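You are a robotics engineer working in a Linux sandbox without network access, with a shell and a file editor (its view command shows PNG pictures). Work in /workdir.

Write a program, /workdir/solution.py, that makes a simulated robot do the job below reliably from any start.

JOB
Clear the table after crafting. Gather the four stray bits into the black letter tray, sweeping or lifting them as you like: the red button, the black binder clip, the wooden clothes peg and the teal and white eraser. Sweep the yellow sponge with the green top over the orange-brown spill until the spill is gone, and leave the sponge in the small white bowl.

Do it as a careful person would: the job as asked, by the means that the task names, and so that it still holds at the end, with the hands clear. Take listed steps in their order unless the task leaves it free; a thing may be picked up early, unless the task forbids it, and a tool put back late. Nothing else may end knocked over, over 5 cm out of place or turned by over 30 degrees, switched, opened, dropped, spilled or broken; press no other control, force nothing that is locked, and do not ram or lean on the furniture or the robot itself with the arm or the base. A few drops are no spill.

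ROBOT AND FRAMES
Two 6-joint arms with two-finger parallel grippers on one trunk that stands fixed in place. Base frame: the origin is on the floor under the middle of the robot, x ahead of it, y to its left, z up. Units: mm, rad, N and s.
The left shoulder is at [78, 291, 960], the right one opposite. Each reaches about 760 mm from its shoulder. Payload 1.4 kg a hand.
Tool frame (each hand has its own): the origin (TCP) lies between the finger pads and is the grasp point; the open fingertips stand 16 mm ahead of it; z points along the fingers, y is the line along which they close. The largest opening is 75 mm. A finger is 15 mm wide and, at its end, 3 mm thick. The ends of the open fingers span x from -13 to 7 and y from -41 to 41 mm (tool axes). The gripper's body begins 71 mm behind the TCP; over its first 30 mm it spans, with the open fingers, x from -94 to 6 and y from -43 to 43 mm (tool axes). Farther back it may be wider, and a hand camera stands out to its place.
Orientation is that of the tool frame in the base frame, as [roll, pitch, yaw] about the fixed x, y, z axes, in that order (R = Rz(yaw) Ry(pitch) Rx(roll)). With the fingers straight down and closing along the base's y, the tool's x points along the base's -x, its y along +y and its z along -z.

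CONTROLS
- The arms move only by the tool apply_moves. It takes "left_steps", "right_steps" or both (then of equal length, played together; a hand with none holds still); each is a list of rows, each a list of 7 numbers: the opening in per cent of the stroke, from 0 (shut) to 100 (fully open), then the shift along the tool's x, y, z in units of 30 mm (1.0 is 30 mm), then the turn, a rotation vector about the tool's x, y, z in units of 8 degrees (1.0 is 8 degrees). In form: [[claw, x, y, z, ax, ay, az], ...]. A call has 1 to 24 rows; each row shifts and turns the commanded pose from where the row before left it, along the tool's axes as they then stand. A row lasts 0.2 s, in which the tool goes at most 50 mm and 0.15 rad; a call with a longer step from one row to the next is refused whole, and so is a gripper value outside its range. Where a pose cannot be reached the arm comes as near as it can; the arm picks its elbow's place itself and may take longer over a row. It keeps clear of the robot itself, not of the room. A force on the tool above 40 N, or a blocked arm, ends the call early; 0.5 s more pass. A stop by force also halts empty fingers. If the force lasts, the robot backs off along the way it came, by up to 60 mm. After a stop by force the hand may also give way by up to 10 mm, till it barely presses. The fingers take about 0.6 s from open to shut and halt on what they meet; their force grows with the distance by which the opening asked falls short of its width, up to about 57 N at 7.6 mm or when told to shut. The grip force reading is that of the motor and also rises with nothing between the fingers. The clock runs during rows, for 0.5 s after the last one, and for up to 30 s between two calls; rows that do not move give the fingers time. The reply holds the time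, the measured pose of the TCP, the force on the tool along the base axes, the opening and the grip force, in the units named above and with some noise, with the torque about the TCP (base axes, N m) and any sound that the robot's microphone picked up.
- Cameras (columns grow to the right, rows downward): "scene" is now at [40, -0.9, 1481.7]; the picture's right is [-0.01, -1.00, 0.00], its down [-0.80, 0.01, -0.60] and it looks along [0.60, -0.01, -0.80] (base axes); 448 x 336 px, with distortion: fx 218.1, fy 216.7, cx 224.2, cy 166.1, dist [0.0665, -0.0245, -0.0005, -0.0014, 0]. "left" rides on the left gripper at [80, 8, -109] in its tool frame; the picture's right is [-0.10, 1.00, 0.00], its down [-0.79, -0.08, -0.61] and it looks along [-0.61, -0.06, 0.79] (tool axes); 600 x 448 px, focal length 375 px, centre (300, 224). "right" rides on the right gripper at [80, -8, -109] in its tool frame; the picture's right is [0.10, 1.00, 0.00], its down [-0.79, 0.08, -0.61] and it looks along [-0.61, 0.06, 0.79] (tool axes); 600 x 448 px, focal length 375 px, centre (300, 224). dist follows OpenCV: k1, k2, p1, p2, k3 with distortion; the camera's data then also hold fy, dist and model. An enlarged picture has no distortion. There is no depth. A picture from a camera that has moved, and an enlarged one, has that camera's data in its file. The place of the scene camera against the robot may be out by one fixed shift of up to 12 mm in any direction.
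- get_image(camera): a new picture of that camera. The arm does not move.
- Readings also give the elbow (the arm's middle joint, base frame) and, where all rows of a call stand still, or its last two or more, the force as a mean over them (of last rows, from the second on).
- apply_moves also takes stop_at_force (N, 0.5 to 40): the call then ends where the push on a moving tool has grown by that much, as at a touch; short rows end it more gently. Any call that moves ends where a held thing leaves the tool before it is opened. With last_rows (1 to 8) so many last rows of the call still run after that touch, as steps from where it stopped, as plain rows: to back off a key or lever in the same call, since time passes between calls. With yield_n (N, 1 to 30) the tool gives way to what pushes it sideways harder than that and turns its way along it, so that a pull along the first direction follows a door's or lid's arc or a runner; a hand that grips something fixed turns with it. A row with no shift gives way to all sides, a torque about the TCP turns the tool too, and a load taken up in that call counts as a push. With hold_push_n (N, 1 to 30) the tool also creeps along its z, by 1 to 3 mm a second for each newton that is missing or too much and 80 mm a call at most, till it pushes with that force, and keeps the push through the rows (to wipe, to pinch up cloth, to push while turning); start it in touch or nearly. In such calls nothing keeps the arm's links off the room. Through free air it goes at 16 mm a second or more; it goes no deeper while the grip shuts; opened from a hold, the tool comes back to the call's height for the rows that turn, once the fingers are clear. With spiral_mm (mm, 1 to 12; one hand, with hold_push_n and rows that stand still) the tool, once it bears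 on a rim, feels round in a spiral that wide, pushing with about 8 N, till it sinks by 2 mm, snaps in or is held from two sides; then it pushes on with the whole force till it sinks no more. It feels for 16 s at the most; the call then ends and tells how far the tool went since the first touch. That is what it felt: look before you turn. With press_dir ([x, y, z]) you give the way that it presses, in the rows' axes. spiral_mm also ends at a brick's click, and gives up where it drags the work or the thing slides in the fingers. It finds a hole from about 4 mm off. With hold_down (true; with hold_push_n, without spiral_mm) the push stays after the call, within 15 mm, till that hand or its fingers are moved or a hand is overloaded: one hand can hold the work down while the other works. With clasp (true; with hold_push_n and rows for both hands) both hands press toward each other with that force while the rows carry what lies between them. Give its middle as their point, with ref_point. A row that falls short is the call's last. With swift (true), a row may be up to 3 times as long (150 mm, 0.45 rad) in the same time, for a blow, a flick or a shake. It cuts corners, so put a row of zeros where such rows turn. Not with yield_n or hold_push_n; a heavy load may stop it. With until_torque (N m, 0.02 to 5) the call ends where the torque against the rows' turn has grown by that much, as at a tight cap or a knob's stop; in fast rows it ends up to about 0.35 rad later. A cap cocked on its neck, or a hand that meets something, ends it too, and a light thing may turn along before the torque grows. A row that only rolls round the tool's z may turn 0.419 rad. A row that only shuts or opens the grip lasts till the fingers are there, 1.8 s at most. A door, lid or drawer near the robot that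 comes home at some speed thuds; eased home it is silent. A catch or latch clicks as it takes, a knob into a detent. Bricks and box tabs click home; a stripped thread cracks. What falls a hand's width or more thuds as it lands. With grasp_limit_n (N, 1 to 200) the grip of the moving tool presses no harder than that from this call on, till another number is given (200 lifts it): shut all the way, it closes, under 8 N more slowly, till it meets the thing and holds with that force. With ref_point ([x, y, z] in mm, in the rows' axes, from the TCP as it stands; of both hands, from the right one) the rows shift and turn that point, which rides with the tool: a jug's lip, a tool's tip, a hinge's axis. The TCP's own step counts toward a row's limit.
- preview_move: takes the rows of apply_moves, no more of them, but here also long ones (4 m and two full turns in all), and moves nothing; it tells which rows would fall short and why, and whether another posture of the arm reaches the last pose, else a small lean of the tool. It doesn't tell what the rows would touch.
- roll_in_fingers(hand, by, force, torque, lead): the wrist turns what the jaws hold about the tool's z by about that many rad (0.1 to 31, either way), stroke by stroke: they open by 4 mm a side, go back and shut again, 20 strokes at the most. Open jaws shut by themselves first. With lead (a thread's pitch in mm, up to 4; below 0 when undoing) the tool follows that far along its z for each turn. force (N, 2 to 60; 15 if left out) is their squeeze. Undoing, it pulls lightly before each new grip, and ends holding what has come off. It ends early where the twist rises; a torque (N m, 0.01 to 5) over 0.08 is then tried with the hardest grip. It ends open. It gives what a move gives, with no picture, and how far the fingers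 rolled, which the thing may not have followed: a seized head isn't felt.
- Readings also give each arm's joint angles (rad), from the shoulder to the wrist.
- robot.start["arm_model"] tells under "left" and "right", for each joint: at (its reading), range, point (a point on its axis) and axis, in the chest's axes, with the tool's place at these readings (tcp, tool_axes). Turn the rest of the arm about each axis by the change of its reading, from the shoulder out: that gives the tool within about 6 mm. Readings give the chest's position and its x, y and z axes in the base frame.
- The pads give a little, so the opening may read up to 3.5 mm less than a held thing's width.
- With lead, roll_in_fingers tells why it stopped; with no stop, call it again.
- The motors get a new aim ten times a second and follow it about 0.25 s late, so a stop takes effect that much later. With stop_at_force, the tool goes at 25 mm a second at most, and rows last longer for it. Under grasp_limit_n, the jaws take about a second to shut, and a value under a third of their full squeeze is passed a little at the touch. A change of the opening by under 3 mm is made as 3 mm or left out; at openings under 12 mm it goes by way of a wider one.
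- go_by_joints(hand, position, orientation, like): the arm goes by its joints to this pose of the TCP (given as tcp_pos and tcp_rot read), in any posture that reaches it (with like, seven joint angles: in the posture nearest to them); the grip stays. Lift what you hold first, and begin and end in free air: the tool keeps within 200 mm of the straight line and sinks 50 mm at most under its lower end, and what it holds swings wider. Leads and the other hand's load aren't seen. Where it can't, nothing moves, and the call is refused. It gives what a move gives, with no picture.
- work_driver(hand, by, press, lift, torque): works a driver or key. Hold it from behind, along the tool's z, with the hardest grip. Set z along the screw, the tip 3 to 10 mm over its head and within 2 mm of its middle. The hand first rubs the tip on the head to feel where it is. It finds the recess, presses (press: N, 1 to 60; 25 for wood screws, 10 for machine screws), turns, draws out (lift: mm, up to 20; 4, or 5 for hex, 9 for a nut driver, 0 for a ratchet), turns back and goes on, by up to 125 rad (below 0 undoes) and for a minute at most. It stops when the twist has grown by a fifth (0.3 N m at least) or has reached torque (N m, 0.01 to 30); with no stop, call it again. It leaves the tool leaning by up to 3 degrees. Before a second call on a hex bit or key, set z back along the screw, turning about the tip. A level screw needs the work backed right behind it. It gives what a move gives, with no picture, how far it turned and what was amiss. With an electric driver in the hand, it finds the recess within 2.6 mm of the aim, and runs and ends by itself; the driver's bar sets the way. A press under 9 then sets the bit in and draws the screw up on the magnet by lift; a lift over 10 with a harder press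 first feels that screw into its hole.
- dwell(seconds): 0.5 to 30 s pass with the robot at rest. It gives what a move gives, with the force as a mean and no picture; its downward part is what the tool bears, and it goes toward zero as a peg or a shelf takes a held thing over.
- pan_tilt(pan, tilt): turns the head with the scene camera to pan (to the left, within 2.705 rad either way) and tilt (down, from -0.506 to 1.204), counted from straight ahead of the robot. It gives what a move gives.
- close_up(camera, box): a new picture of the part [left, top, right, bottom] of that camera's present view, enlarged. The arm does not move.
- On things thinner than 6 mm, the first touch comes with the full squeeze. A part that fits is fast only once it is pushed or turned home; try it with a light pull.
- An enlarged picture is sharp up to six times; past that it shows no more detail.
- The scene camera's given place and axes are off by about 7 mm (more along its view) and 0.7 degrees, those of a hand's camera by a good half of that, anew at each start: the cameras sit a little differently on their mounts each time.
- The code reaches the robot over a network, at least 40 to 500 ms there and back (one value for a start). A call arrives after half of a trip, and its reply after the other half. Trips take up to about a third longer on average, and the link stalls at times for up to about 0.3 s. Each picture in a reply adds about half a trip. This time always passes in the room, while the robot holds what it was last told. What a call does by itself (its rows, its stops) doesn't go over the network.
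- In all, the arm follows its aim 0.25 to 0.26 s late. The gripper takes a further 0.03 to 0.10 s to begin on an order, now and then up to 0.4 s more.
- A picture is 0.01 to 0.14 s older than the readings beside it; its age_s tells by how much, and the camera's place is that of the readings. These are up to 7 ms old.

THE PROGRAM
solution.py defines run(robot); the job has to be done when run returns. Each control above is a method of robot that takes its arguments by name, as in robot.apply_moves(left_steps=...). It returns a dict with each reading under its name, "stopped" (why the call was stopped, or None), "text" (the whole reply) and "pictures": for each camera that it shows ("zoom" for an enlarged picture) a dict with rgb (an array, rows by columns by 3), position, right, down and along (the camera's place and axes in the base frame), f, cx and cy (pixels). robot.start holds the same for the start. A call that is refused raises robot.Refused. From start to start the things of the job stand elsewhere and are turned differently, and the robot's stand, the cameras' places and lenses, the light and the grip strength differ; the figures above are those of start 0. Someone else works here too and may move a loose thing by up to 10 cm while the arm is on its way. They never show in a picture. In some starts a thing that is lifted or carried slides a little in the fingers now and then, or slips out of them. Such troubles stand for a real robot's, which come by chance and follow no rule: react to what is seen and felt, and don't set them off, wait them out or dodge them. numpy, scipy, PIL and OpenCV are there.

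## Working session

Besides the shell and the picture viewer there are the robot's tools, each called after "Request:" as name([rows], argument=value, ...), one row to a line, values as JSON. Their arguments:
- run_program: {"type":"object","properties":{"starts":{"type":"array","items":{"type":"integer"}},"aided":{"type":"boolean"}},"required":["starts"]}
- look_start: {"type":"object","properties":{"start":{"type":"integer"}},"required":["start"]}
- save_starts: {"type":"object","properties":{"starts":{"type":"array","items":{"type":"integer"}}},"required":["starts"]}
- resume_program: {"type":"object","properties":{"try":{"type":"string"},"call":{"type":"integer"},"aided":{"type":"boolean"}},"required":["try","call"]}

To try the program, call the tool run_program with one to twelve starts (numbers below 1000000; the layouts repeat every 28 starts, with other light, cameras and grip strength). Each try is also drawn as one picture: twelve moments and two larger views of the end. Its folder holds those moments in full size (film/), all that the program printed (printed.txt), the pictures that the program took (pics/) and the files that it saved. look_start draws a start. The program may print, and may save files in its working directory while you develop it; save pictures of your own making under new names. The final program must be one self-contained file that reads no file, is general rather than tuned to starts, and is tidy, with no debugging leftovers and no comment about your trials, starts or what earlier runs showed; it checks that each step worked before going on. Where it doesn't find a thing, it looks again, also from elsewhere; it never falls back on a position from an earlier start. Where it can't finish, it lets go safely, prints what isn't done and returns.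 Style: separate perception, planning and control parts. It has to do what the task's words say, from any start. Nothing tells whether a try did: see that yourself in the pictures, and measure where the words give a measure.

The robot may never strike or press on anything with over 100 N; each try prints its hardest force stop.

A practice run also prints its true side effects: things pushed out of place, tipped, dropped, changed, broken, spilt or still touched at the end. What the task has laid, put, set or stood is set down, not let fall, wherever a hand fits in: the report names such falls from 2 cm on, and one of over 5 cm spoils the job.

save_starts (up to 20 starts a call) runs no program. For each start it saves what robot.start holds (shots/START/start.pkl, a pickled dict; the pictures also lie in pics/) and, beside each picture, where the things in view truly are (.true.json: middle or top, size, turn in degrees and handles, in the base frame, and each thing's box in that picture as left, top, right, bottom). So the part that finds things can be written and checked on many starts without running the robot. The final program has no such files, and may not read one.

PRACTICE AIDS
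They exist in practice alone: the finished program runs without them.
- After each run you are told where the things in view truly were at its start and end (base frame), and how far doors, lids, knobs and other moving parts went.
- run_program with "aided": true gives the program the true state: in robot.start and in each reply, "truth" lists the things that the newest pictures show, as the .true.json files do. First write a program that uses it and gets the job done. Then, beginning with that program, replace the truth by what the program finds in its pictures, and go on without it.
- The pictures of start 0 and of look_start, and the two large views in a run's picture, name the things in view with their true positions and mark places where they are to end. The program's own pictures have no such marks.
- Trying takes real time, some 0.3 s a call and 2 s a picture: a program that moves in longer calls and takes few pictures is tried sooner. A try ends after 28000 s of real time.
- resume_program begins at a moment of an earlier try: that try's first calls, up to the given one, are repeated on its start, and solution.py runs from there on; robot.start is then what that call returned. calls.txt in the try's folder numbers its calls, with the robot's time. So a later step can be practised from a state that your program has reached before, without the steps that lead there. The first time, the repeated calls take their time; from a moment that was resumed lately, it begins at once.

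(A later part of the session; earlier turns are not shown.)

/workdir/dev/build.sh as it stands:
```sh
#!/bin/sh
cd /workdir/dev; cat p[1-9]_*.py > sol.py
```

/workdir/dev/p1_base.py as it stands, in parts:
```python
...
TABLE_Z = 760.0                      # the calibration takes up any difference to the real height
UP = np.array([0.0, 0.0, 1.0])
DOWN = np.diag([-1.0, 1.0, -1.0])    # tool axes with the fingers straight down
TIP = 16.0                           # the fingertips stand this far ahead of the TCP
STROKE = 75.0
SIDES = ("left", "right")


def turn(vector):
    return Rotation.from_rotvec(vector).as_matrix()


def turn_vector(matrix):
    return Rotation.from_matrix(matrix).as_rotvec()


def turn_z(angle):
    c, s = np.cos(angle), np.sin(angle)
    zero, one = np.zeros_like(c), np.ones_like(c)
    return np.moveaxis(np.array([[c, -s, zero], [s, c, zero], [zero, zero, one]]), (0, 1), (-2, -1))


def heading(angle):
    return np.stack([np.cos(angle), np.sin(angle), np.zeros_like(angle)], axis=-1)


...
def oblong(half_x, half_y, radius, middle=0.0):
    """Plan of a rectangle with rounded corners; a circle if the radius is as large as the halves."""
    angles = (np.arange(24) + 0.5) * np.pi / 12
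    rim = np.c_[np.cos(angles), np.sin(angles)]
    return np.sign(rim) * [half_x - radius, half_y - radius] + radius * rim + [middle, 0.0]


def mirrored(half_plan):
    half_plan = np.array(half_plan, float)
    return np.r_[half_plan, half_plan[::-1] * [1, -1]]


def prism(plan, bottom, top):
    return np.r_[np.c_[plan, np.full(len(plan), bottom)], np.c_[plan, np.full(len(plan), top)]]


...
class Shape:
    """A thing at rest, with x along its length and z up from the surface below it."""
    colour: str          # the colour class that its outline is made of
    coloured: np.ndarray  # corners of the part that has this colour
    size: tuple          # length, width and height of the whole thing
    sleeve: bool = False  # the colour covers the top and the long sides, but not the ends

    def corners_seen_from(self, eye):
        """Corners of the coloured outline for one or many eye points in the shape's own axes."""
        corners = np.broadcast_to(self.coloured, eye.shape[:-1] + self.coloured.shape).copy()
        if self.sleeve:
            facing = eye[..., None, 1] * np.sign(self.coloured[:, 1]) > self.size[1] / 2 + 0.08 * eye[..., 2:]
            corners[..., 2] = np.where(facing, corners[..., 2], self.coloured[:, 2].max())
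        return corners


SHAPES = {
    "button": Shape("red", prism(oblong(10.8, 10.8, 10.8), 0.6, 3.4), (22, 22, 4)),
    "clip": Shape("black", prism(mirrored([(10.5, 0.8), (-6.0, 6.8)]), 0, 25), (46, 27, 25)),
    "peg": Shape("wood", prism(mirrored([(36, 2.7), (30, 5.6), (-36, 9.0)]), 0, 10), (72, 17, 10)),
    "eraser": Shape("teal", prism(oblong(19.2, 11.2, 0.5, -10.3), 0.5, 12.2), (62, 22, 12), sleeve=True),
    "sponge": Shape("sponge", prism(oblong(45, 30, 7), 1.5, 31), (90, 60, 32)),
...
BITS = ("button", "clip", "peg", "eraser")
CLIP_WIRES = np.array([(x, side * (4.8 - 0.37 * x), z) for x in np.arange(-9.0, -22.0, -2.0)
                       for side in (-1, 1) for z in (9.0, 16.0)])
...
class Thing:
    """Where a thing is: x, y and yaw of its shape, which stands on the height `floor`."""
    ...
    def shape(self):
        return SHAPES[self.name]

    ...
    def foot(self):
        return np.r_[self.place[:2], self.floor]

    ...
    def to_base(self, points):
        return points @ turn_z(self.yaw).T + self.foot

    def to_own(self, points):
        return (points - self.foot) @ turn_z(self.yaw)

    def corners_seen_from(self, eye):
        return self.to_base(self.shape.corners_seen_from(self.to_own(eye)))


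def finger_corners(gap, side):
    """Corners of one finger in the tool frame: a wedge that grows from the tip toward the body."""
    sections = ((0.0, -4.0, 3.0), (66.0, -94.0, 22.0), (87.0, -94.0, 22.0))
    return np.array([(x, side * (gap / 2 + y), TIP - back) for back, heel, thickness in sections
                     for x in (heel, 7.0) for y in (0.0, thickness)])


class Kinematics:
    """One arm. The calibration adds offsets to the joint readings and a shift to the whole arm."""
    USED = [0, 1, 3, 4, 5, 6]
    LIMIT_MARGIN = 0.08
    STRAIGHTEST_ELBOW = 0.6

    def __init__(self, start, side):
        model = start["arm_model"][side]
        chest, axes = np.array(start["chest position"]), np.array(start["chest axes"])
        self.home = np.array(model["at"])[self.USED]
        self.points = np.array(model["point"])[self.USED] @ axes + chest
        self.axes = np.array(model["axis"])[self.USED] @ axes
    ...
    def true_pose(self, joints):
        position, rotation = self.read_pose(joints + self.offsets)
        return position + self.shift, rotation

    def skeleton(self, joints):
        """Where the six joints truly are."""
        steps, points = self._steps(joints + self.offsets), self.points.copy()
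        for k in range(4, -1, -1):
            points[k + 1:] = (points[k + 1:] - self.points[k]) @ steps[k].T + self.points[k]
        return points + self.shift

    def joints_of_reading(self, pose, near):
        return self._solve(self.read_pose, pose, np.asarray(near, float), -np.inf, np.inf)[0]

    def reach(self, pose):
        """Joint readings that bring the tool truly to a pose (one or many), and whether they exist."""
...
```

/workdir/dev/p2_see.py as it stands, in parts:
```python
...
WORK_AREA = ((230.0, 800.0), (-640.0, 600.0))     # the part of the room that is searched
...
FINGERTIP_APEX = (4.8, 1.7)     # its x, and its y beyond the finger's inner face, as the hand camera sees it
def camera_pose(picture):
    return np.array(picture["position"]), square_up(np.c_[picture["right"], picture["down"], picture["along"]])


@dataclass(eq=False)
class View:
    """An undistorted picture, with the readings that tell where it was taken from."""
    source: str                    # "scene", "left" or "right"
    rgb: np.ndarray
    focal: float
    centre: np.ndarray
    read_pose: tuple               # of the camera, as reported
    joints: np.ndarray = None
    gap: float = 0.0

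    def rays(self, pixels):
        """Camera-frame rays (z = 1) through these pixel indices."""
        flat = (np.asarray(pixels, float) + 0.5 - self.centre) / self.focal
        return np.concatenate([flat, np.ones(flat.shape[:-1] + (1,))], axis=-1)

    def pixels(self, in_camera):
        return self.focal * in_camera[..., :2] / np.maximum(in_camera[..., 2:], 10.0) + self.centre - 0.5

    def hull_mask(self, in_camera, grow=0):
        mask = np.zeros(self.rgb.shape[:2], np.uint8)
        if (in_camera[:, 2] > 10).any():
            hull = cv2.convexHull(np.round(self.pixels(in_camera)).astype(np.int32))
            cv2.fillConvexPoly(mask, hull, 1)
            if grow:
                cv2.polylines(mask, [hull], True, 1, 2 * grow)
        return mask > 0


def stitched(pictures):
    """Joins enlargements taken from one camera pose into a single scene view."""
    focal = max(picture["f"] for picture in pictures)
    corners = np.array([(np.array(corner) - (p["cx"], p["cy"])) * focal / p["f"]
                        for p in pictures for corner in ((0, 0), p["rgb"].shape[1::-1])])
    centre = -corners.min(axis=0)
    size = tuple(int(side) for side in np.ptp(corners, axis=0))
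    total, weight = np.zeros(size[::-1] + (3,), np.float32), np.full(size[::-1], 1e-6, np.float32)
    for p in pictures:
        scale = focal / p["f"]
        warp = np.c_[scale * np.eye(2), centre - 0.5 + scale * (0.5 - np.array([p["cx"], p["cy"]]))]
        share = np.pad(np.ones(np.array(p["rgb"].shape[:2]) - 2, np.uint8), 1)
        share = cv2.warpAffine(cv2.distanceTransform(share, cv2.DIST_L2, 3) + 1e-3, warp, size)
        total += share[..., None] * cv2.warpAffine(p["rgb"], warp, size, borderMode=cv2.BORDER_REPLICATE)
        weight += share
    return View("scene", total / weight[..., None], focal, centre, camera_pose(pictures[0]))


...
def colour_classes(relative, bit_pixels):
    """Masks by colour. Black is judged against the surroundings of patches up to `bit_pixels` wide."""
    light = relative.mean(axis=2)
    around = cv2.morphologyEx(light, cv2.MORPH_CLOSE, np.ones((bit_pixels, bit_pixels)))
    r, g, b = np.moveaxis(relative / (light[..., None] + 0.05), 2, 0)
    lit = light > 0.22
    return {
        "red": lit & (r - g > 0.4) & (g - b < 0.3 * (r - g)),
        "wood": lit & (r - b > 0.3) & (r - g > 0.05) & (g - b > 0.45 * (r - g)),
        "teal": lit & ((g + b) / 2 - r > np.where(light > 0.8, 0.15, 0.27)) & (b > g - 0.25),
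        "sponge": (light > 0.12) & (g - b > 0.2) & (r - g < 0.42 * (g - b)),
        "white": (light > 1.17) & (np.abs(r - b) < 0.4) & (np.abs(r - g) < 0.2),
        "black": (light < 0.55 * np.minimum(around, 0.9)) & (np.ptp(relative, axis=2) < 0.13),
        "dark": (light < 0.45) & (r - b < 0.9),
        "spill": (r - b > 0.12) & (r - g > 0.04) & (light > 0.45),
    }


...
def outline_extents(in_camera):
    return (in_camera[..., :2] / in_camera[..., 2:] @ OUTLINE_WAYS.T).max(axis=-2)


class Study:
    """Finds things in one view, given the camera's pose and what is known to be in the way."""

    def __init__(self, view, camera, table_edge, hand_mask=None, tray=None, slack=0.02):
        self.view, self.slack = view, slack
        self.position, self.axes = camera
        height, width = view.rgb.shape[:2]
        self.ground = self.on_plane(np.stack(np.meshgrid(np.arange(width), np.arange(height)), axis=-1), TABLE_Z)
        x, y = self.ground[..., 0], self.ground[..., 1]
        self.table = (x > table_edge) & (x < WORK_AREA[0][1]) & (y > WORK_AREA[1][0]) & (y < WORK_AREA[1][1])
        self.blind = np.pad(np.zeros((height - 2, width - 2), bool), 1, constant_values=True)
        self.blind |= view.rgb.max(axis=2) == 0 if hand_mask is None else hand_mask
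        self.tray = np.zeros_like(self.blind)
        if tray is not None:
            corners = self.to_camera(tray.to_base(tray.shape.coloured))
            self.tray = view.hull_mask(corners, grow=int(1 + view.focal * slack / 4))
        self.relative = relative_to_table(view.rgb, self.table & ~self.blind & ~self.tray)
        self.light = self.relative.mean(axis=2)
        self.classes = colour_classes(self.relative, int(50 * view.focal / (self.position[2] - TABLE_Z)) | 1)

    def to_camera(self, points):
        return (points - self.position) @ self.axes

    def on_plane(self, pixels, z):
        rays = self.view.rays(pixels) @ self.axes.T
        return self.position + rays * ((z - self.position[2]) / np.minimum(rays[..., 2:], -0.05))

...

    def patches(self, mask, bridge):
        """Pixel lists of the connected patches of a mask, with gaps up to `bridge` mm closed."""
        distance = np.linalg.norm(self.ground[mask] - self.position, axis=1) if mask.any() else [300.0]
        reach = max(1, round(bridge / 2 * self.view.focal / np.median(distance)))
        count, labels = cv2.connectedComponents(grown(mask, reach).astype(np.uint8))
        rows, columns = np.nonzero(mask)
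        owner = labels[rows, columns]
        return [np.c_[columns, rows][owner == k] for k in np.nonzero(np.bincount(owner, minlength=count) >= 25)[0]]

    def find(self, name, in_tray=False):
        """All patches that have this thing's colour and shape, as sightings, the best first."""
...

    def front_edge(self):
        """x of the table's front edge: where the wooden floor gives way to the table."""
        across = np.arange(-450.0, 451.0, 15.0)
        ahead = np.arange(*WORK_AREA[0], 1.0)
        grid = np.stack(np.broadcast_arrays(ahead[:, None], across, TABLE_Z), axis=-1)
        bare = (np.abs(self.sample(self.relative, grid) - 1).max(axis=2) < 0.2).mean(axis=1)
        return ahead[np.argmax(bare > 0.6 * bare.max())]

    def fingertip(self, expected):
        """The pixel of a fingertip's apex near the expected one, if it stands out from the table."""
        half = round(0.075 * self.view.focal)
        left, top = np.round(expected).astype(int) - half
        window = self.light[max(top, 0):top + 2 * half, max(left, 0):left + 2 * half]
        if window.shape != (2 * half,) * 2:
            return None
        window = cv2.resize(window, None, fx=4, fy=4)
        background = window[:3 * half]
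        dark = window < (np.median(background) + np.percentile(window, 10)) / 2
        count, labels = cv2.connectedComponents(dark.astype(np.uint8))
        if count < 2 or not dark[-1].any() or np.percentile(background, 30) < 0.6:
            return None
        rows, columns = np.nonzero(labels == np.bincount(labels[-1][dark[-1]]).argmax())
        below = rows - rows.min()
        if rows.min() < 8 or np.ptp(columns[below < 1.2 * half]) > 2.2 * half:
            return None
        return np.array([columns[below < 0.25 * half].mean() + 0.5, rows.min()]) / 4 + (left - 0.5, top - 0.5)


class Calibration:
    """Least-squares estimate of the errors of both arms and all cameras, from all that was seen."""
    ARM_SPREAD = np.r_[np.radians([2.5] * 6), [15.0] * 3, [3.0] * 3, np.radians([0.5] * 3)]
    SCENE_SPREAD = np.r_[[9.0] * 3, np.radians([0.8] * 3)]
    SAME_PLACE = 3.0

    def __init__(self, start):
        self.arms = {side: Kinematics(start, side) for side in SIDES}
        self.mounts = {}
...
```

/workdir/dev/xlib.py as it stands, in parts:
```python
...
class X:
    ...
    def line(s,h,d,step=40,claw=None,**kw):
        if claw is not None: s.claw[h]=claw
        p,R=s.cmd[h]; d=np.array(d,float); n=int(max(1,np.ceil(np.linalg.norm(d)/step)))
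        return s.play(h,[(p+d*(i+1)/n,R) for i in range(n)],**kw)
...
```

View /workdir/start0/pics/000_scene.png

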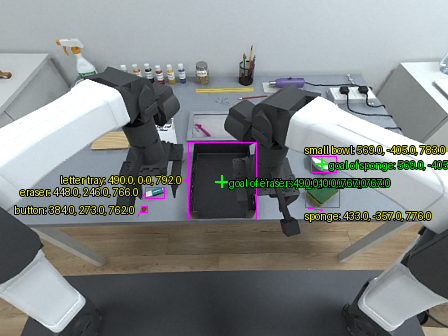

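```bash
cd /workdir/dev && python - <<'E'
s=open('p1_base.py').read()
s=s.replace('''    size: tuple          # length, width and height of the whole thing
    sleeve: bool = False  # the colour covers the top and the long sides, but not the ends
''','''    size: tuple           # length, width and height of the whole thing
    sleeve: bool = False  # the colour covers the top and the long sides, but not the ends

    @property
    def radius(self):
        """Of the corners in plan: things as wide as long are round."""
        return self.size[1] / 2 if self.size[0] == self.size[1] else 3.0

    @property
    def body(self):
        return prism(oblong(self.size[0] / 2, self.size[1] / 2, self.radius), 0.0, self.size[2])
''').replace('''    colour: str          # the''','''    colour: str           # the''')
s=s.replace('''prism(mirrored([(10.5, 0.8), (-6.0, 6.8)]), 0, 25), (46, 27, 25))''','''prism(mirrored([(20.0, 0.8), (3.5, 6.8)]), 0, 25), (40, 26, 25))''')
s=s.replace('''np.array([(x, side * (4.8 - 0.37 * x), z) for x in np.arange(-9.0, -22.0, -2.0)''','''np.array([(x, side * (8.3 - 0.37 * x), z) for x in np.arange(0.0, -13.0, -2.0)''')
s=s.replace('''    def corners_seen_from(self, eye):
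        return self.to_base(self.shape.corners_seen_from(self.to_own(eye)))
''','''    def corners_seen_from(self, eye):
        return self.to_base(self.shape.corners_seen_from(self.to_own(eye)))

    def beside(self, points):
        """How far points lie outside the thing's plan (below zero: inside)."""
        beyond = np.abs(self.to_own(points)[..., :2]) - np.array(self.shape.size[:2]) / 2 + self.shape.radius
        return np.linalg.norm(np.maximum(beyond, 0), axis=-1) + np.minimum(beyond.max(axis=-1), 0) - self.shape.radius

    def distance(self, points, from_inside=False):
        """Signed distance of points to the thing as a solid, or to its walls from the inside."""
        flat = -self.beside(points) - WALL if from_inside else self.beside(points)
        above = points[..., 2] - self.floor - self.shape.size[2]
        return np.hypot(np.maximum(flat, 0), np.maximum(above, 0)) + np.minimum(np.maximum(flat, above), 0)
''')
s=s.replace('''STROKE = 75.0
''','''STROKE = 75.0
WALL = 3.0                           # thickness of the walls and floors of tray and bowl
''')
s=s.replace('''class Kinematics:''','''HAND_BODY = prism(oblong(50.0, 62.0, 1.0, -44.0), -140.0, -63.0)
HAND_CAMERA = prism(oblong(45.0, 28.0, 1.0, 55.0), -150.0, -92.0)


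class Kinematics:''')
open('p1_base.py','w').write(s)

s=open('p2_see.py').read()
s=s.replace("> 2.2 * half:","> 3.0 * half:")
s=s.replace('''    def __init__(self, view, camera, table_edge, hand_mask=None, tray=None, slack=0.02):''','''    def __init__(self, view, camera, table_edge, robot_mask, tray, slack):''')
s=s.replace('''        self.blind |= view.rgb.max(axis=2) == 0 if hand_mask is None else hand_mask
''','''        self.blind |= robot_mask | (view.rgb.max(axis=2) == 0)
''')
s=s.replace('''    joints: np.ndarray = None
    gap: float = 0.0
''','''    joints: dict                   # readings of both arms
    gaps: dict
''')
s=s.replace('''def stitched(pictures):
    """Joins enlargements taken from one camera pose into a single scene view."""''','''def stitched(pictures):
    """Joins enlargements taken from one camera pose into one picture with its focal length and centre."""''')
s=s.replace('''    return View("scene", total / weight[..., None], focal, centre, camera_pose(pictures[0]))''','''    return total / weight[..., None], focal, centre''')
s=s.replace('''        "spill": (r - b > 0.12) & (r - g > 0.04) & (light > 0.45),''','''        "brown": lit & (r - b > 0.4) & (r - g > 0.36 * (r - b)) & (r - g < 0.75 * (r - b)),
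        "tinted": lit & (r - b > 0.13) & (r - g > 0.04),''')
s=s.replace('''    def front_edge(self):''','''    def stains(self, colour, things):
        """Patches of this colour on the open table, each as the points that it covers."""
        mask = self.classes[colour] & self.table & ~self.blind & ~self.tray
        for thing in things:
            mask &= ~self.view.hull_mask(self.to_camera(thing.to_base(thing.shape.body)), grow=3)
        return [self.on_plane(patch, TABLE_Z) for patch in self.patches(mask, 3.0, least=6)]

    def front_edge(self):''')
s=s.replace('''def patches(self, mask, bridge):''','''def patches(self, mask, bridge, least=25):''').replace("minlength=count) >= 25)","minlength=count) >= least)")
a=s.index('class Calibration:')
s=s[:a]+'''@dataclass(eq=False)
class Landmark:
    """A thing that stayed in one place while it was seen from several sides."""
    thing: Thing
    sightings: list


class Calibration:
    """Least-squares estimate of the errors of both arms and all cameras, from all that was seen."""
    ARM_SPREAD = np.r_[np.radians([2.5] * 6), [15.0] * 3, [3.0] * 3, np.radians([0.5] * 3)]
    SPREAD = {"scene": np.r_[[9.0] * 3, np.radians([0.8] * 3)], "left": ARM_SPREAD, "right": ARM_SPREAD}

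    def __init__(self, start):
        self.arms = {side: Kinematics(start, side) for side in SIDES}
        self.mounts = {}
        for side, arm in self.arms.items():
            position, axes = camera_pose(start["pictures"][side])
            self.mounts[side] = (arm.tool.T @ (position - arm.tcp), arm.tool.T @ axes)
        self.errors = {source: np.zeros(len(spread)) for source, spread in self.SPREAD.items()}
        self.settled = False
        self.landmarks = []
        self.fingertips = {side: [] for side in SIDES}
        self.touches = {side: [] for side in SIDES}

    def joints_at_picture(self, side, picture, near):
        position, axes = camera_pose(picture)
        tool = axes @ self.mounts[side][1].T
        return self.arms[side].joints_of_reading((position - tool @ self.mounts[side][0], tool), near)

    def mount(self, side):
        """Pose of a hand's camera in its tool frame."""
        position, axes = self.mounts[side]
        return position + self.errors[side][9:12], axes @ turn(self.errors[side][12:])

    def from_tool(self, side, points):
        position, axes = self.mount(side)
        return (points - position) @ axes

    def cameras(self, source, views):
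        if source == "scene":
            positions, axes = (np.array(part) for part in zip(*(view.read_pose for view in views)))
            return positions + self.errors[source][:3], axes @ turn(self.errors[source][3:])
        positions, tools = self.arms[source].true_pose(np.array([view.joints[source] for view in views]))
        position, axes = self.mount(source)
        return positions + tools @ position, tools @ axes

    def camera(self, view):
        positions, axes = self.cameras(view.source, [view])
        return positions[0], axes[0]

    def solve(self):
        groups = {source: [(mark.thing, sighting) for mark in self.landmarks for sighting in mark.sightings
                           if sighting.view.source == source] for source in self.SPREAD}
        spread = np.concatenate(list(self.SPREAD.values()) + [(10.0, 10.0, 0.2)] * len(self.landmarks))
        first = np.concatenate(list(self.errors.values()) + [mark.thing.place for mark in self.landmarks])

        def misses(scaled):
            *errors, places = np.split(first + scaled * spread, np.cumsum([len(s) for s in self.SPREAD.values()]))
            self.errors = dict(zip(self.SPREAD, errors))
            for side, arm in self.arms.items():
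                arm.offsets, arm.shift = self.errors[side][:6], self.errors[side][6:9]
            for mark, place in zip(self.landmarks, places.reshape(-1, 3)):
                mark.thing.place = place
            parts = [self.errors[source] / self.SPREAD[source] for source in self.SPREAD] + [0.01 * scaled]
            parts += [self.outline_misses(source, group) for source, group in groups.items() if group]
            return np.concatenate(parts + [self.hand_misses(side) for side in SIDES])

        misses(least_squares(misses, np.zeros(len(first)), max_nfev=25, ftol=1e-4).x)

    def outline_misses(self, source, group):
        """Outlines against the shapes; single bad extents, and bad sightings as a whole, count less."""
        rows = []
        for (thing, sighting), position, axes in zip(group, *self.cameras(source, [s.view for _, s in group])):
            in_camera = (thing.corners_seen_from(position) - position) @ axes
            depth = np.linalg.norm(sighting.thing.foot - position)
            spread = 0.6 + 1.2 * depth / sighting.view.focal + 0.008 * thing.shape.size[0]
            off = (outline_extents(in_camera) - sighting.extents) * in_camera[0, 2] / spread
            rows.append((off - 0.5 * off[sighting.trusted].mean()) * sighting.trusted)
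        rows = np.array(rows)
        rows /= (1 + (rows / 1.5) ** 2) ** 0.25
        size = (rows ** 2).mean(axis=1, keepdims=True) + 1e-9
        return (rows * np.sqrt(np.log1p(size) / size)).ravel()

    def hand_misses(self, side):
        """Fingertips must project to where they were seen, and lie on the table where they touched it."""
        parts = [np.zeros(0)]
        if self.fingertips[side]:
            points, rays = (np.array(part) for part in zip(*self.fingertips[side]))
            in_camera = self.from_tool(side, points)
            parts.append(np.arcsinh((in_camera - rays * in_camera[:, 2:])[:, :2].ravel() / 0.5))
        if self.touches[side]:
            joints, points = (np.array(part) for part in zip(*self.touches[side]))
            positions, tools = self.arms[side].true_pose(joints)
            parts.append(np.arcsinh((positions[:, 2] + (tools[:, 2] * points).sum(axis=1) - TABLE_Z) / 1.0))
        return np.concatenate(parts)


class Observer:
    """Keeps the newest known place of each thing on the table."""

    def __init__(self, start):
        self.calibration = Calibration(start)
        self.things = {}
        self.table_edge = WORK_AREA[0][0]

    def study(self, view):
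        sure = self.calibration.settled or view.source == "scene"
        camera = self.calibration.camera(view)
        return Study(view, camera, self.table_edge, self.robot_mask(view, camera, 0.01 if sure else 0.035),
                     self.things.get("tray"), 0.02 if sure else 0.1)

    def robot_mask(self, view, camera, margin):
        """The part of a view that the robot's own hands and arms cover."""
        cube = prism(mirrored([(45.0, 45.0), (-45.0, 45.0)]), -45.0, 45.0)
        solids = []
        for side in SIDES if view.source == "scene" else (view.source,):
            arm = self.calibration.arms[side]
            position, tool = arm.true_pose(view.joints[side])
            parts = [finger_corners(view.gaps[side], -1), finger_corners(view.gaps[side], 1), HAND_BODY]
            if view.source == "scene":
                parts.append(HAND_CAMERA)
                joints = arm.skeleton(view.joints[side])
                solids += [np.r_[a + cube, b + cube] for a, b in zip(joints, joints[1:])]
            solids += [part @ tool.T + position for part in parts]
        grow = round(view.focal * margin)
        return np.any([view.hull_mask((solid - camera[0]) @ camera[1], grow) for solid in solids], axis=0)

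    def note_fingertips(self, study):
        side, gap = study.view.source, study.view.gaps[study.view.source]
        for finger in (-1, 1):
            point = np.array([FINGERTIP_APEX[0], finger * (gap / 2 + FINGERTIP_APEX[1]), TIP])
            pixel = study.fingertip(study.view.pixels(self.calibration.from_tool(side, point)))
            if pixel is not None:
                self.calibration.fingertips[side].append((point, study.view.rays(pixel)))

    def sight(self, study, name):
        """The likeliest sighting of a thing: a good fit, wholly in view, near its last place."""
        def doubt(sighting):
            moved = np.linalg.norm(sighting.thing.foot - self.things[name].foot) if name in self.things else 0.0
            return sighting.misfit + 0.05 * np.sum(~sighting.trusted) + moved / 150
        return min(study.find(name), key=doubt, default=None)

    def note(self, study, names, least_trusted=11):
        """Records the places of those of these things that the view shows, and returns their sightings."""
        sightings = {name: self.sight(study, name) for name in names}
        sightings = {name: s for name, s in sightings.items() if s and s.trusted.sum() >= least_trusted}
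        self.things.update({name: sighting.thing for name, sighting in sightings.items()})
        return sightings

    def find_spill(self, study):
        """The points of the largest brown puddle that is no part of a known thing, or None."""
        stains = [stain for stain in study.stains("brown", self.things.values())
                  if 25 < np.ptp(stain[:, :2], axis=0).min() and np.ptp(stain, axis=0).max() < 140]
        return max(stains, key=len, default=None)
'''
open('p2_see.py','w').write(s)
E
cat > p3_plan.py <<'E'


# ======================================================================================
# Planning
# ======================================================================================

HOVER = 85.0                # lifted by this much, fingers and held things clear the tray's walls
SIGHT_LINE = np.array([-0.37, 0.0, 0.93])      # from a hand's camera past its fingertips, in tool axes
CAMERA_ON_TOOL = np.array([80.0, 0.0, -110.0])


def raised(pose, height):
    return pose[0] + UP * height, pose[1]


def placed(points, pose):
    """Tool-frame points in the base frame, for one pose or many."""
    return points @ pose[1].swapaxes(-1, -2) + pose[0][..., None, :]


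def combinations(*choices):
    return [grid.ravel() for grid in np.meshgrid(*choices, indexing="ij")]


def tip_corners(gap):
    corners = np.r_[finger_corners(gap, -1), finger_corners(gap, 1)]
    return corners[corners[:, 2] == TIP]


def hand_points(gap):
    """Points on the underside of the hand, in the tool frame; closest together near the fingertips."""
    points = [HAND_BODY[HAND_BODY[:, 2] > -100], HAND_CAMERA[HAND_CAMERA[:, 2] > -100]]
    points = [part[np.unique(np.round(part / 20), axis=0, return_index=True)[1]] for part in points]
    for side in (-1, 1):
        tip, root = finger_corners(gap, side)[:8].reshape(2, 2, 2, 3)
        for share in (0.0, 0.06, 0.13, 0.22, 0.33, 0.45, 0.6, 0.8, 1.0):
            heel, edge = tip + share * (root - tip)
            points += list(np.linspace(heel, edge, 2 + int(7 * share)))
    return np.concatenate(points)


def clearance(points, obstacles):
    """Least distance of each set of points to the obstacles."""
    return np.min([np.full(points.shape[:-2], 100.0)] + [o.distance(points).min(axis=-1) for o in obstacles], axis=0)


def best_in_reach(arm, poses, scores, heights=(0.0, HOVER)):
    """Index of the best-scoring pose that the arm reaches at all these heights above it, or None."""
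    order = np.argsort(-scores)[:np.sum(np.isfinite(scores))]
    for batch in np.array_split(order, len(order) // 300 + 1) if len(order) else ():
        worth = scores[batch].copy()
        for height in heights:
            joints, reached = arm.reach(raised((poses[0][batch], poses[1][batch]), height))
            worth = np.where(reached, worth - 3.0 * np.maximum(0.9 - joints[:, 2], 0.0), -np.inf)
        if np.isfinite(worth.max()):
            return batch[np.argmax(worth)]
    return None


def plan_view(arm, point, swivel, distance):
    """A pose from which the hand's camera sees a point, with the hand turned by `swivel` from the arm's line."""
    azimuth = arm.azimuth(point)
    leans, swivels = combinations(np.arange(0.0, 0.9, 0.07), swivel * np.array([1.0, 0.7, 0.4]))
    rotations = turn(-leans[:, None] * heading(azimuth + np.pi / 2)) @ turn_z(azimuth + swivels) @ DOWN
    positions = point - rotations @ (CAMERA_ON_TOOL + distance * SIGHT_LINE)
    lowest = placed(hand_points(STROKE), (positions, rotations))[..., 2].min(axis=1)
    positions[:, 2] += np.maximum(TABLE_Z + HOVER + 15.0 - lowest, 0.0)
    best = best_in_reach(arm, (positions, rotations), -8.0 * leans - 3.0 * np.abs(swivels - swivel), heights=(0.0,))
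    return None if best is None else (positions[best], rotations[best])


@dataclass(frozen=True)
class Grip:
    """How a thing may be taken."""
    offsets: tuple      # places for the pads along its length, the best first
    ways: int           # number of evenly spread hand yaws that suit it
    width: float        # that the shut fingers should read
    openings: tuple     # the widest is best
    tips: float         # height of the fingertips above the table
    most_roll: float    # sideways lean of the hand at which both fingers still meet it
    force: float


GRIPS = {
    "button": Grip((0.0,), 24, 21.0, (40.0, 32.0), 0.0, 0.0, 20.0),
    "clip": Grip((9.0,), 2, 14.0, (46.0, 36.0), 0.0, 0.35, 15.0),
    "peg": Grip((4.0, 14.0, -6.0, 22.0), 2, 12.0, (36.0, 26.0), 0.0, 0.3, 15.0),
    "eraser": Grip((0.0, -10.0, 10.0), 2, 22.0, (46.0, 34.0), 0.0, 0.25, 20.0),
    "sponge": Grip((0.0,), 2, 58.0, (STROKE,), 9.0, 0.15, 20.0),
}


@dataclass(eq=False)
class Grasp:
    thing: Thing
    pose: tuple
    opening: float
    room: float         # between the hand and the nearest obstacle


def plan_grasp(arm, thing, obstacles, like=None):
    """The grasp with most room and least lean; given the tool axes `like`, one that is turned alike."""
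    grip = GRIPS[thing.name]
    offsets, yaws, pitches, rolls, openings = combinations(
        grip.offsets, thing.yaw + np.arange(grip.ways) * 2 * np.pi / grip.ways, np.linspace(-0.7, 0.7, 15),
        np.unique(np.linspace(-1, 1, 9) * grip.most_roll), grip.openings)
    rotations = turn_z(yaws) @ DOWN @ turn(np.outer(pitches, (0, 1, 0))) @ turn(np.outer(rolls, (1, 0, 0)))
    pads = np.array([0.5, 0.0, TIP - min(thing.shape.size[2] / 2, 8.0)])
    positions = thing.to_base(np.outer(offsets, (1, 0, 0))) - rotations @ pads
    rooms = np.zeros(len(yaws))
    for opening in grip.openings:
        these = openings == opening
        tips = placed(tip_corners(opening), (positions[these], rotations[these]))[..., 2].min(axis=1)
        positions[these, 2] += thing.floor + grip.tips - tips
        points = placed(hand_points(opening), (positions[these], rotations[these]))
        rooms[these] = np.where(points[..., 2].min(axis=1) < thing.floor - 0.1, -100.0, clearance(points, obstacles))
    scores = (np.minimum(rooms, 14.0) + 2.0 * np.minimum(rooms, 5.0) - 9.0 * np.abs(pitches) - 16.0 * np.abs(rolls)
              - 0.15 * np.abs(offsets - grip.offsets[0]) + 0.4 * openings)
    if like is not None:
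        scores -= 12.0 * np.linalg.norm(turn_vector(like.T @ rotations), axis=1)
    best = best_in_reach(arm, (positions, rotations), np.where(rooms > -2.0, scores, -np.inf))
    return None if best is None else Grasp(thing, (positions[best], rotations[best]), openings[best], rooms[best])


def carried_to(grasp, feet, turns):
    """Tool poses that set the held thing upright on these points, turned by these angles."""
    return feet + turn_z(turns) @ (grasp.pose[0] - grasp.thing.foot), turn_z(turns) @ grasp.pose[1]


def plan_tray_place(arm, grasp, tray, gathered):
    """Tool pose and resulting thing for a place well inside the tray, apart from the bits already there."""
    along, across, turns = combinations(np.linspace(-80, 80, 9), np.linspace(-60, 60, 7), np.linspace(-3.0, 3.0, 21))
    feet = tray.to_base(np.c_[along, across, np.full(len(along), WALL)])
    poses = carried_to(grasp, feet, turns)
    held = (grasp.thing.to_base(grasp.thing.shape.body[:24]) - grasp.pose[0]) @ grasp.pose[1]
    points = placed(np.r_[hand_points(grasp.opening), held], poses)
    rooms = np.minimum(tray.distance(points, from_inside=True).min(axis=1), clearance(points, gathered))
    scores = np.minimum(rooms, 25.0) - 1.5 * np.abs(turns) - 0.02 * np.linalg.norm(feet - grasp.thing.foot, axis=1)
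    best = best_in_reach(arm, poses, np.where(rooms > 5.0, scores - 0.03 * np.abs(along), -np.inf))
    if best is None:
        return None
    thing = Thing(grasp.thing.name, np.r_[feet[best, :2], grasp.thing.yaw + turns[best]], feet[best, 2])
    return (poses[0][best], poses[1][best]), thing
E
cat > p4_move.py <<'E'


# ======================================================================================
# Control
# ======================================================================================


class Setback(Exception):
    """A step did not work."""


class Arm:
    """Moves one arm to true poses. Each move starts from the measured pose, so it takes up earlier errors."""
    ROW_SHIFT, ROW_TURN, MOST_ROWS = 30.0, np.radians(8.0), 24

    def __init__(self, robot, readings, side, kinematics):
        self.robot, self.readings, self.side, self.kinematics = robot, readings, side, kinematics
        self.claw = 100.0

    @property
    def read_pose(self):
        return (np.array(self.readings[f"{self.side}_tcp_pos"]),
                Rotation.from_euler("xyz", self.readings[f"{self.side}_tcp_rot"]).as_matrix())

    @property
    def joints(self):
        near = np.array(self.readings[f"{self.side}_joint angles"])[Kinematics.USED]
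        return self.kinematics.joints_of_reading(self.read_pose, near)

    @property
    def pose(self):
        return self.kinematics.true_pose(self.joints)

    @property
    def gap(self):
        return self.readings[f"{self.side}_finger_gap"]

    def send(self, steps, **options):
        """Plays rows of six numbers each; returns why the robot stopped early, or None."""
        for first in range(0, len(steps), self.MOST_ROWS):
            rows = [[self.claw, *map(float, step)] for step in steps[first:first + self.MOST_ROWS]]
            self.readings.update(self.robot.apply_moves(**{f"{self.side}_steps": rows}, **options))
            if self.readings["stopped"]:
                return self.readings["stopped"]
        return None

    def steps_to(self, pose, pace):
        """Rows along a straight line, easing in and out, with the wrist turning the way its joints allow."""
        goal, reached = self.kinematics.reach(pose)
        if not reached:
            raise Setback("a pose is out of reach")
        joints, (start, _), (end, _) = self.joints, self.read_pose, self.kinematics.read_pose(goal)
        for count in range(1, 200):
            shares = (1 - np.cos(np.linspace(0, np.pi, count + 1)))[:, None] / 2
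            rotations = self.kinematics.read_pose(joints + shares * (goal - joints))[1]
            shifts = np.einsum("nij,ni->nj", rotations[:-1], np.diff(shares, axis=0) * (end - start))
            turns = turn_vector(rotations[:-1].transpose(0, 2, 1) @ rotations[1:])
            if np.linalg.norm(shifts, axis=1).max() <= pace and np.linalg.norm(turns, axis=1).max() <= 0.14:
                break
        return np.c_[shifts / self.ROW_SHIFT, turns / self.ROW_TURN]

    def move(self, pose, pace=45.0, **options):
        return self.send(self.steps_to(pose, pace), **options)

    def go(self, pose, pace=45.0):
        stopped = self.move(pose, pace)
        if stopped:
            raise Setback(f"the {self.side} arm was stopped: {stopped}")

    def open_to(self, gap):
        self.claw = float(np.clip(100.0 * gap / STROKE, 0.0, 100.0))
        self.send(np.zeros((1, 6)))

    def shut(self, force, **options):
        self.claw = 0.0
        self.send(np.zeros((1, 6)), grasp_limit_n=force, **options)
        self.send(np.zeros((2, 6)))


class Cameras:
    """Takes pictures and hands them on as views, together with the arms' readings."""
    HEAD_TILT = 1.0

    def __init__(self, robot, readings, arms, calibration):
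        self.robot, self.arms, self.calibration = robot, arms, calibration
        readings.update(robot.pan_tilt(pan=0.0, tilt=self.HEAD_TILT))
        self.overview = robot.get_image(camera="scene")["pictures"]["scene"]

    def view(self, source, picture, rgb, focal, centre):
        joints = {side: arm.joints for side, arm in self.arms.items()}
        if source in joints:
            joints[source] = self.calibration.joints_at_picture(source, picture, joints[source])
        gaps = {side: arm.gap for side, arm in self.arms.items()}
        return View(source, rgb, focal, np.array(centre), camera_pose(picture), joints, gaps)

    def from_hand(self, side):
        picture = self.robot.get_image(camera=side)["pictures"][side]
        return self.view(side, picture, picture["rgb"], picture["f"], (picture["cx"], picture["cy"]))

    def from_head(self, area, tiles=1):
        """An enlarged view of the table between the bounds ((x, x), (y, y)), made of tiles side by side."""
        overview = self.overview
        position, axes = camera_pose(overview)
        corners = (np.array([(x, y, TABLE_Z) for x in area[0] for y in area[1]]) - position) @ axes
        pixels = overview["f"] * corners[:, :2] / corners[:, 2:] + (overview["cx"], overview["cy"])
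        (left, top), (right, bottom) = np.clip([pixels.min(axis=0), pixels.max(axis=0)], 3,
                                               np.array(overview["rgb"].shape[1::-1]) - 3)
        cuts = np.linspace(left, right, tiles + 1)
        boxes = [[int(a - 3), int(top), int(b + 3), int(bottom)] for a, b in zip(cuts, cuts[1:])]
        pictures = [self.robot.close_up(camera="scene", box=box)["pictures"]["zoom"] for box in boxes]
        return self.view("scene", pictures[0], *stitched(pictures))
E
cat > p5_job.py <<'E'


# ======================================================================================
# Job
# ======================================================================================


class Job:
    LANDMARKS = ("button", "peg", "eraser", "sponge", "bowl")
    CALIBRATION_VIEWS = ((1.2, 300.0), (-1.2, 300.0), (0.0, 240.0), (1.2, 240.0), (-1.2, 240.0), (0.0, 330.0))

    def __init__(self, robot):
        readings = dict(robot.start)
        self.observer = Observer(robot.start)
        self.calibration, self.things = self.observer.calibration, self.observer.things
        self.arms = {side: Arm(robot, readings, side, self.calibration.arms[side]) for side in SIDES}
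        self.cameras = Cameras(robot, readings, self.arms, self.calibration)
        self.gathered = {}
        self.spill = None

    def arm_for(self, point):
        return self.arms["left" if point[1] > self.things["tray"].foot[1] else "right"]

    def park(self, arm):
        outward = 1.0 if arm.side == "left" else -1.0
        arm.go((np.array([200.0, outward * 550.0, TABLE_Z + 250.0]), turn_z(outward * 0.5) @ DOWN))

    def survey(self):
        """Looks over the whole table from the head; returns the sightings."""
        view = self.cameras.from_head(WORK_AREA, tiles=3)
        self.observer.table_edge = WORK_AREA[0][0]
        self.observer.table_edge = self.observer.study(view).front_edge()
        sightings = self.observer.note(self.observer.study(view), ["tray"])
        study = self.observer.study(view)
        sightings.update(self.observer.note(study, [n for n in SHAPES if n != "tray" and n not in self.gathered]))
        self.spill = self.observer.find_spill(study)
        return sightings

    def calibrate(self):
        for arm in self.arms.values():
            self.park(arm)
        before = self.survey()
        for side, arm in self.arms.items():
            marks = {name: Landmark(replace(s.thing), [s]) for name, s in before.items()
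                     if name in self.LANDMARKS and self.arm_for(s.thing.foot) is arm}
            self.calibration.landmarks += marks.values()
            targets = list(marks.values())
            for k, (swivel, distance) in enumerate(self.CALIBRATION_VIEWS):
                pose = plan_view(arm.kinematics, targets[k % len(targets)].thing.foot, swivel, distance)
                if pose is None:
                    continue
                arm.go(pose)
                study = self.observer.study(self.cameras.from_hand(side))
                self.observer.note_fingertips(study)
                for name, mark in marks.items():
                    sighting = self.observer.sight(study, name)
                    if sighting and sighting.trusted.sum() >= 18:
                        mark.sightings.append(sighting)
                self.calibration.solve()
            self.park(arm)
        self.calibration.settled = True
        self.survey()
E
cat > /workdir/dev/dbg.py <<'E'
"""development wrappers: record every reply, print positions"""
import sys,pickle,time; sys.path.insert(0,'/workdir/dev')
import importlib, sol; importlib.reload(sol)
from sol import *
np.set_printoptions(precision=1,suppress=True,linewidth=170)
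class Rec:
    def __init__(s,robot): s._r=robot; s.start=robot.start; s.Refused=robot.Refused; s.log=[('start',{},robot.start)]
    def __getattr__(s,n):
        def f(**kw):
            r=getattr(s._r,n)(**kw); s.log.append((n,kw,r)); return r
        return f
    def save(s): pickle.dump(s.log,open('log.pkl','wb'))
def tipz(arm): return placed(tip_corners(arm.gap),arm.pose)[:,2].min()-TABLE_Z
def show(arm,tag,target=None):
    r=arm.readings; p,R=arm.pose
    e='' if target is None else f"err(tool) {target[1].T@(p-target[0])} rot {np.degrees(turn_vector(target[1].T@R))}"
    print(f"{tag} t={r['clock']} tipz {tipz(arm):.1f} {e} F {r[arm.side+'_contact_force']} gap {arm.gap} grip {r[arm.side+'_grip_force']} {r['stopped'] or ''}")
E
sh build.sh; cat > /workdir/solution.py <<'E'
import sys; sys.path.insert(0,'/workdir/dev')
from dbg import *
def run(robot):
    rec=Rec(robot)
    try: go(rec)
    finally: rec.save()
def go(robot):
    job=Job(robot); job.calibrate(); ob=job.observer
    print({n:t.place for n,t in job.things.items()},ob.table_edge)
    for k,name in enumerate(BITS):
        arm=job.arm_for(job.things[name].foot); K=arm.kinematics
        obst=lambda:[t for n,t in job.things.items() if n!=name]
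        g=plan_grasp(K,job.things[name],obst()); arm.open_to(g.opening)
        for h in (HOVER,35):
            arm.go(raised(g.pose,h)); show(arm,f'{name} h{h}',raised(g.pose,h))
            old=job.things[name].place
            s=ob.note(ob.study(job.cameras.from_hand(arm.side)),[name])
            print('   seen',{n:(x.thing.place-old,round(x.misfit,1),x.trusted.sum()) for n,x in s.items()})
            g=plan_grasp(K,job.things[name],obst(),like=g.pose[1])
        print('   room',round(g.room,1),g.opening,g.pose[1][:,2]*57)
        arm.go(raised(g.pose,16),10); show(arm,'  h16',raised(g.pose,16))
        arm.go(raised(g.pose,6),10); show(arm,'  h6',raised(g.pose,6))
        if k%2: arm.move(raised(g.pose,-8),2,stop_at_force=5); show(arm,'  stop',g.pose)
        else: arm.send(np.zeros((4,6)),hold_push_n=3); show(arm,'  push',g.pose); print(arm.readings['text'][:300])
        arm.shut(GRIPS[name].force); show(arm,'  shut',g.pose)
        g.pose=arm.pose
        arm.go(raised(g.pose,HOVER),25); show(arm,'  up'); robot.get_image(camera=arm.side)
        pose,thing=plan_tray_place(K,g,job.things['tray'],list(job.gathered.values()))
        arm.go(raised(pose,HOVER)); arm.go(raised(pose,10),25); show(arm,'  over',raised(pose,10))
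        if k%2: arm.move(raised(pose,-12),2,stop_at_force=5); show(arm,'  stop',pose)
        else: arm.send(np.zeros((4,6)),hold_push_n=3); show(arm,'  push',pose)
        arm.open_to(g.opening); show(arm,'  open',pose); arm.go(raised(pose,HOVER),25)
        job.gathered[name]=thing; del job.things[name]; print('   placed',thing.place)
    job.park(arm)
E
```

```text
(no output)
```

Request:
run_program(starts=[0])

```text
start 0: the program crashed; ended at 2 s after 2 calls; force stops 0; side effects: none; picture: runs/008_start0/film.png
truly, at the start (base frame, mm): button middle [384.0, 273.0, 762.0], turned -130.0 degrees; letter tray middle [490.0, 0.0, 792.0], turned -90.0 degrees; binder clip middle [481.0, 316.0, 772.0], turned -79.0 degrees; clothes peg middle [576.0, 182.0, 765.0], turned 148.0 degrees; eraser middle [448.0, 246.0, 766.0], turned 110.0 degrees; sponge middle [433.0, -357.0, 776.0]; small bowl middle [569.0, -405.0, 783.0], turned 102.0 degrees; binder clip jaw middle [493.0, 312.0, 772.0], turned to -0.0 degrees (shut 0.0, open 40.0); clothes peg jaw middle [568.0, 177.0, 765.0], turned to -0.0 degrees (shut 0.0, open 22.0)
truly, at the end (base frame, mm): button middle [384.0, 273.0, 762.0], turned -130.0 degrees; letter tray middle [490.0, 0.0, 792.0], turned -90.0 degrees; binder clip middle [481.0, 316.0, 772.0], turned -79.0 degrees; clothes peg middle [576.0, 182.0, 765.0], turned 148.0 degrees; eraser middle [448.0, 246.0, 766.0], turned 110.0 degrees; sponge middle [433.0, -357.0, 776.0]; small bowl middle [569.0, -405.0, 783.0], turned 102.0 degrees; binder clip jaw middle [493.0, 312.0, 772.0], turned to -0.0 degrees (shut 0.0, open 40.0); clothes peg jaw middle [568.0, 177.0, 765.0], turned to -0.0 degrees (shut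 0.0, open 22.0)
truly, parts that move: binder clip jaw turns from 0 (shut) to 40 (open) degrees: -0 at the start, -0 to -0 on the way, -0 at the end; clothes peg jaw turns from 0 (shut) to 22 (open) degrees: -0 at the start, -0 to -0 on the way, -0 at the end
Traceback (most recent call last):
  File "solution.py", line 5, in run
    try: go(rec)
         ~~^^^^^
  File "solution.py", line 8, in go
    job=Job(robot); job.calibrate(); ob=job.observer
                    ~~~~~~~~~~~~~^^
  File "/workdir/dev/sol.py", line 967, in calibrate
    self.park(arm)
    ~~~~~~~~~^^^^^
  File "/workdir/dev/sol.py", line 952, in park
    arm.go((np.array([200.0, outward * 550.0, TABLE_Z + 250.0]), turn_z(outward * 0.5) @ DOWN))
    ~~~~~~^^^^^^^^^^^^^^^^^^^^^^^^^^^^^^^^^^^^^^^^^^^^^^^^^^^^^^^^^^^^^^^^^^^^^^^^^^^^^^^^^^^^^
  File "/workdir/dev/sol.py", line 881, in go
    stopped = self.move(pose, pace)
  File "/workdir/dev/sol.py", line 878, in move
    return self.send(self.steps_to(pose, pace), **options)
                     ~~~~~~~~~~~~~^^^^^^^^^^^^
  File "/workdir/dev/sol.py", line 866, in steps_to
    raise Setback("a pose is out of reach")
sol.Setback: a pose is out of reach
```

```bash
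cd /workdir/dev && sed -i 's/LIMIT_MARGIN = 0.08/LIMIT_MARGIN = 0.06/' p1_base.py && python - <<'E'
s=open('p5_job.py').read()
s=s.replace("arm.go((np.array([200.0, outward * 550.0, TABLE_Z + 250.0]), turn_z(outward * 0.5) @ DOWN))","arm.go((np.array([200.0, outward * 570.0, TABLE_Z + 210.0]), turn_z(outward * 0.5) @ DOWN))")
open('p5_job.py','w').write(s)
E
sh build.sh
```

```text
(no output)
```

Request:
run_program(starts=[0], aided=true)

```text
start 0: the program ran to its end; ended at 206 s after 110 calls; force stops 0; side effects: none; picture: runs/009_start0/film.png
truly, at the start (base frame, mm): button middle [384.0, 273.0, 762.0], turned -130.0 degrees; letter tray middle [490.0, 0.0, 792.0], turned -90.0 degrees; binder clip middle [481.0, 316.0, 772.0], turned -79.0 degrees; clothes peg middle [576.0, 182.0, 765.0], turned 148.0 degrees; eraser middle [448.0, 246.0, 766.0], turned 110.0 degrees; sponge middle [433.0, -357.0, 776.0]; small bowl middle [569.0, -405.0, 783.0], turned 102.0 degrees; binder clip jaw middle [493.0, 312.0, 772.0], turned to -0.0 degrees (shut 0.0, open 40.0); clothes peg jaw middle [568.0, 177.0, 765.0], turned to -0.0 degrees (shut 0.0, open 22.0)
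truly, at the end (base frame, mm): button middle [473.0, -20.0, 766.0], turned -114.0 degrees; letter tray middle [494.0, -2.0, 792.0], turned -90.0 degrees; binder clip middle [511.0, 45.0, 765.0], turned 75.0 degrees; clothes peg middle [419.0, 44.0, 769.0], turned 149.0 degrees; eraser middle [413.0, -35.0, 770.0], turned -129.0 degrees; sponge middle [433.0, -357.0, 776.0]; small bowl middle [569.0, -405.0, 783.0], turned 102.0 degrees
truly, parts that move: binder clip jaw turns from 0 (shut) to 40 (open) degrees: -0 at the start, -0 to 10.8 on the way, -0 at the end; clothes peg jaw turns from 0 (shut) to 22 (open) degrees: -0 at the start, -0 to -0 on the way, -0 at the end; glue gun switch slides from 0 (shut) to 8 (open) mm: 0 at the start, 0 to 0 on the way, 0 at the end; loaded glue stick slides from 0 (shut) to 50 (open) mm: 0 at the start, 0 to 0 on the way, 0 at the end; glue gun trigger slides from 0 (shut) to 12 (open) mm: -0 at the start, -0 to -0 on the way, -0 at the end
1.2 -0.2] F [-9.2, 1.9, 2.2] gap 37.4 grip 0.0 
clock: 158.0
left_tcp_pos: [567.0, 178.7, 780.4]
left_tcp_rot: [3.129, 0.328, 2.565]
left_contact_force: [-9.2, 1.9, 2.2]
left_mean force: [-10.23, 2.38, 2.31]
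left_torque: [0.01, -0.03, -0.02]
left_finger_gap: 37.4
left_grip_force: 0.0
left_joint angles: [0.23, 1.026, 0.0, 1.086, 0.716, 1.473, -0.3
  shut t=161.8 tipz -3.9 err(tool) [-2.5  1.5  4.8] rot [-0.4  0.3 -0.3] F [-7.2, 1.1, 1.6] gap 12.9 grip 14.5 
  up t=163.7 tipz 60.1  F [8.7, -2.0, -2.2] gap 12.9 grip 15.2 
  over t=168.2 tipz 20.4 err(tool) [-9.4 -1.5 -9. ] rot [ 0.2 -1.9  0. ] F [0.7, -0.4, 1.9] gap 12.9 grip 14.6 
  push t=169.7 tipz 7.4 err(tool) [-7.3 -1.2 -6.5] rot [ 0.1 -1.1  0. ] F [-3.9, 2.3, 0.7] gap 12.9 grip 13.9 
  open t=170.8 tipz 7.5 err(tool) [-7.3 -1.  -6.6] rot [ 0.1 -1.1  0. ] F [-2.2, 1.5, 1.9] gap 35.9 grip 0.1 
   placed [408.1  44.6   2.6]
eraser h85.0 t=176.2 tipz 93.9 err(tool) [-3.   2.2 -9.5] rot [-1.1 -0.9 -0.1] F [-0.6, -2.0, -0.4] gap 46.0 grip 0.1 
   seen {'eraser': (array([-0.9, -0.3,  0. ]), np.float64(0.2), np.int64(24))}
eraser h35 t=177.8 tipz 35.8 err(tool) [-1.4 -0.3 -0.9] rot [-0.2 -0.3 -0.2] F [-3.8, 0.0, 1.9] gap 46.0 grip 0.0 
   seen {'eraser': (array([-0.5, -0.3,  0. ]), np.float64(0.2), np.int64(24))}
   room 32.3 46.0 [  0.   0. -57.]
  h16 t=179.6 tipz 17.2 err(tool) [-0.6 -0.  -1.3] rot [ 0.1 -0.1 -0. ] F [3.2, -1.6, 0.0] gap 46.0 grip 0.1 
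  h6 t=180.7 tipz 7.1 err(tool) [ 0.5 -0.9 -1.1] rot [ 0.1 -0.   0.2] F [1.9, -1.1, 1.1] gap 46.0 grip 0.1 
  stop t=182.4 tipz 2.1 err(tool) [ 0.9 -2.8 -2.3] rot [0.4 0.3 0.3] F [-2.1, 0.6, -0.1] gap 46.0 grip 0.0 stopped in row 5 (left hand): the force on the tool changed by as much as was asked; the commanded pose now lies on the row's line, as far along as the tool got
  shut t=186.3 tipz 2.9 err(tool) [ 2.2 -2.  -3.1] rot [0.5 0.3 0.2] F [0.4, -1.3, -0.4] gap 21.4 grip 15.9 
  up t=188.2 tipz 80.5  F [0.1, 0.5, -3.7] gap 21.4 grip 16.3 
  over t=196.1 tipz 16.3 err(tool) [ 0.2  1.5 -0.4] rot [-0.1 -0.1 -0.2] F [-8.2, 6.0, -0.1] gap 21.4 grip 16.0 
  stop t=197.4 tipz 13.8 err(tool) [-0.   1.6 -7.7] rot [-0.5 -0.3 -0.2] F [0.6, 0.4, -0.6] gap 21.4 grip 16.2 stopped in row 3 (left hand): the force on the tool changed by as much as was asked; the commanded pose now lies on the row's line, as far along as the tool got
  open t=198.5 tipz 13.8 err(tool) [ 0.3  1.8 -7.7] rot [-0.5 -0.3 -0.2] F [-1.5, 1.5, -0.8] gap 46.4 grip 0.1 
   placed [408.1 -35.4   4. ]
```

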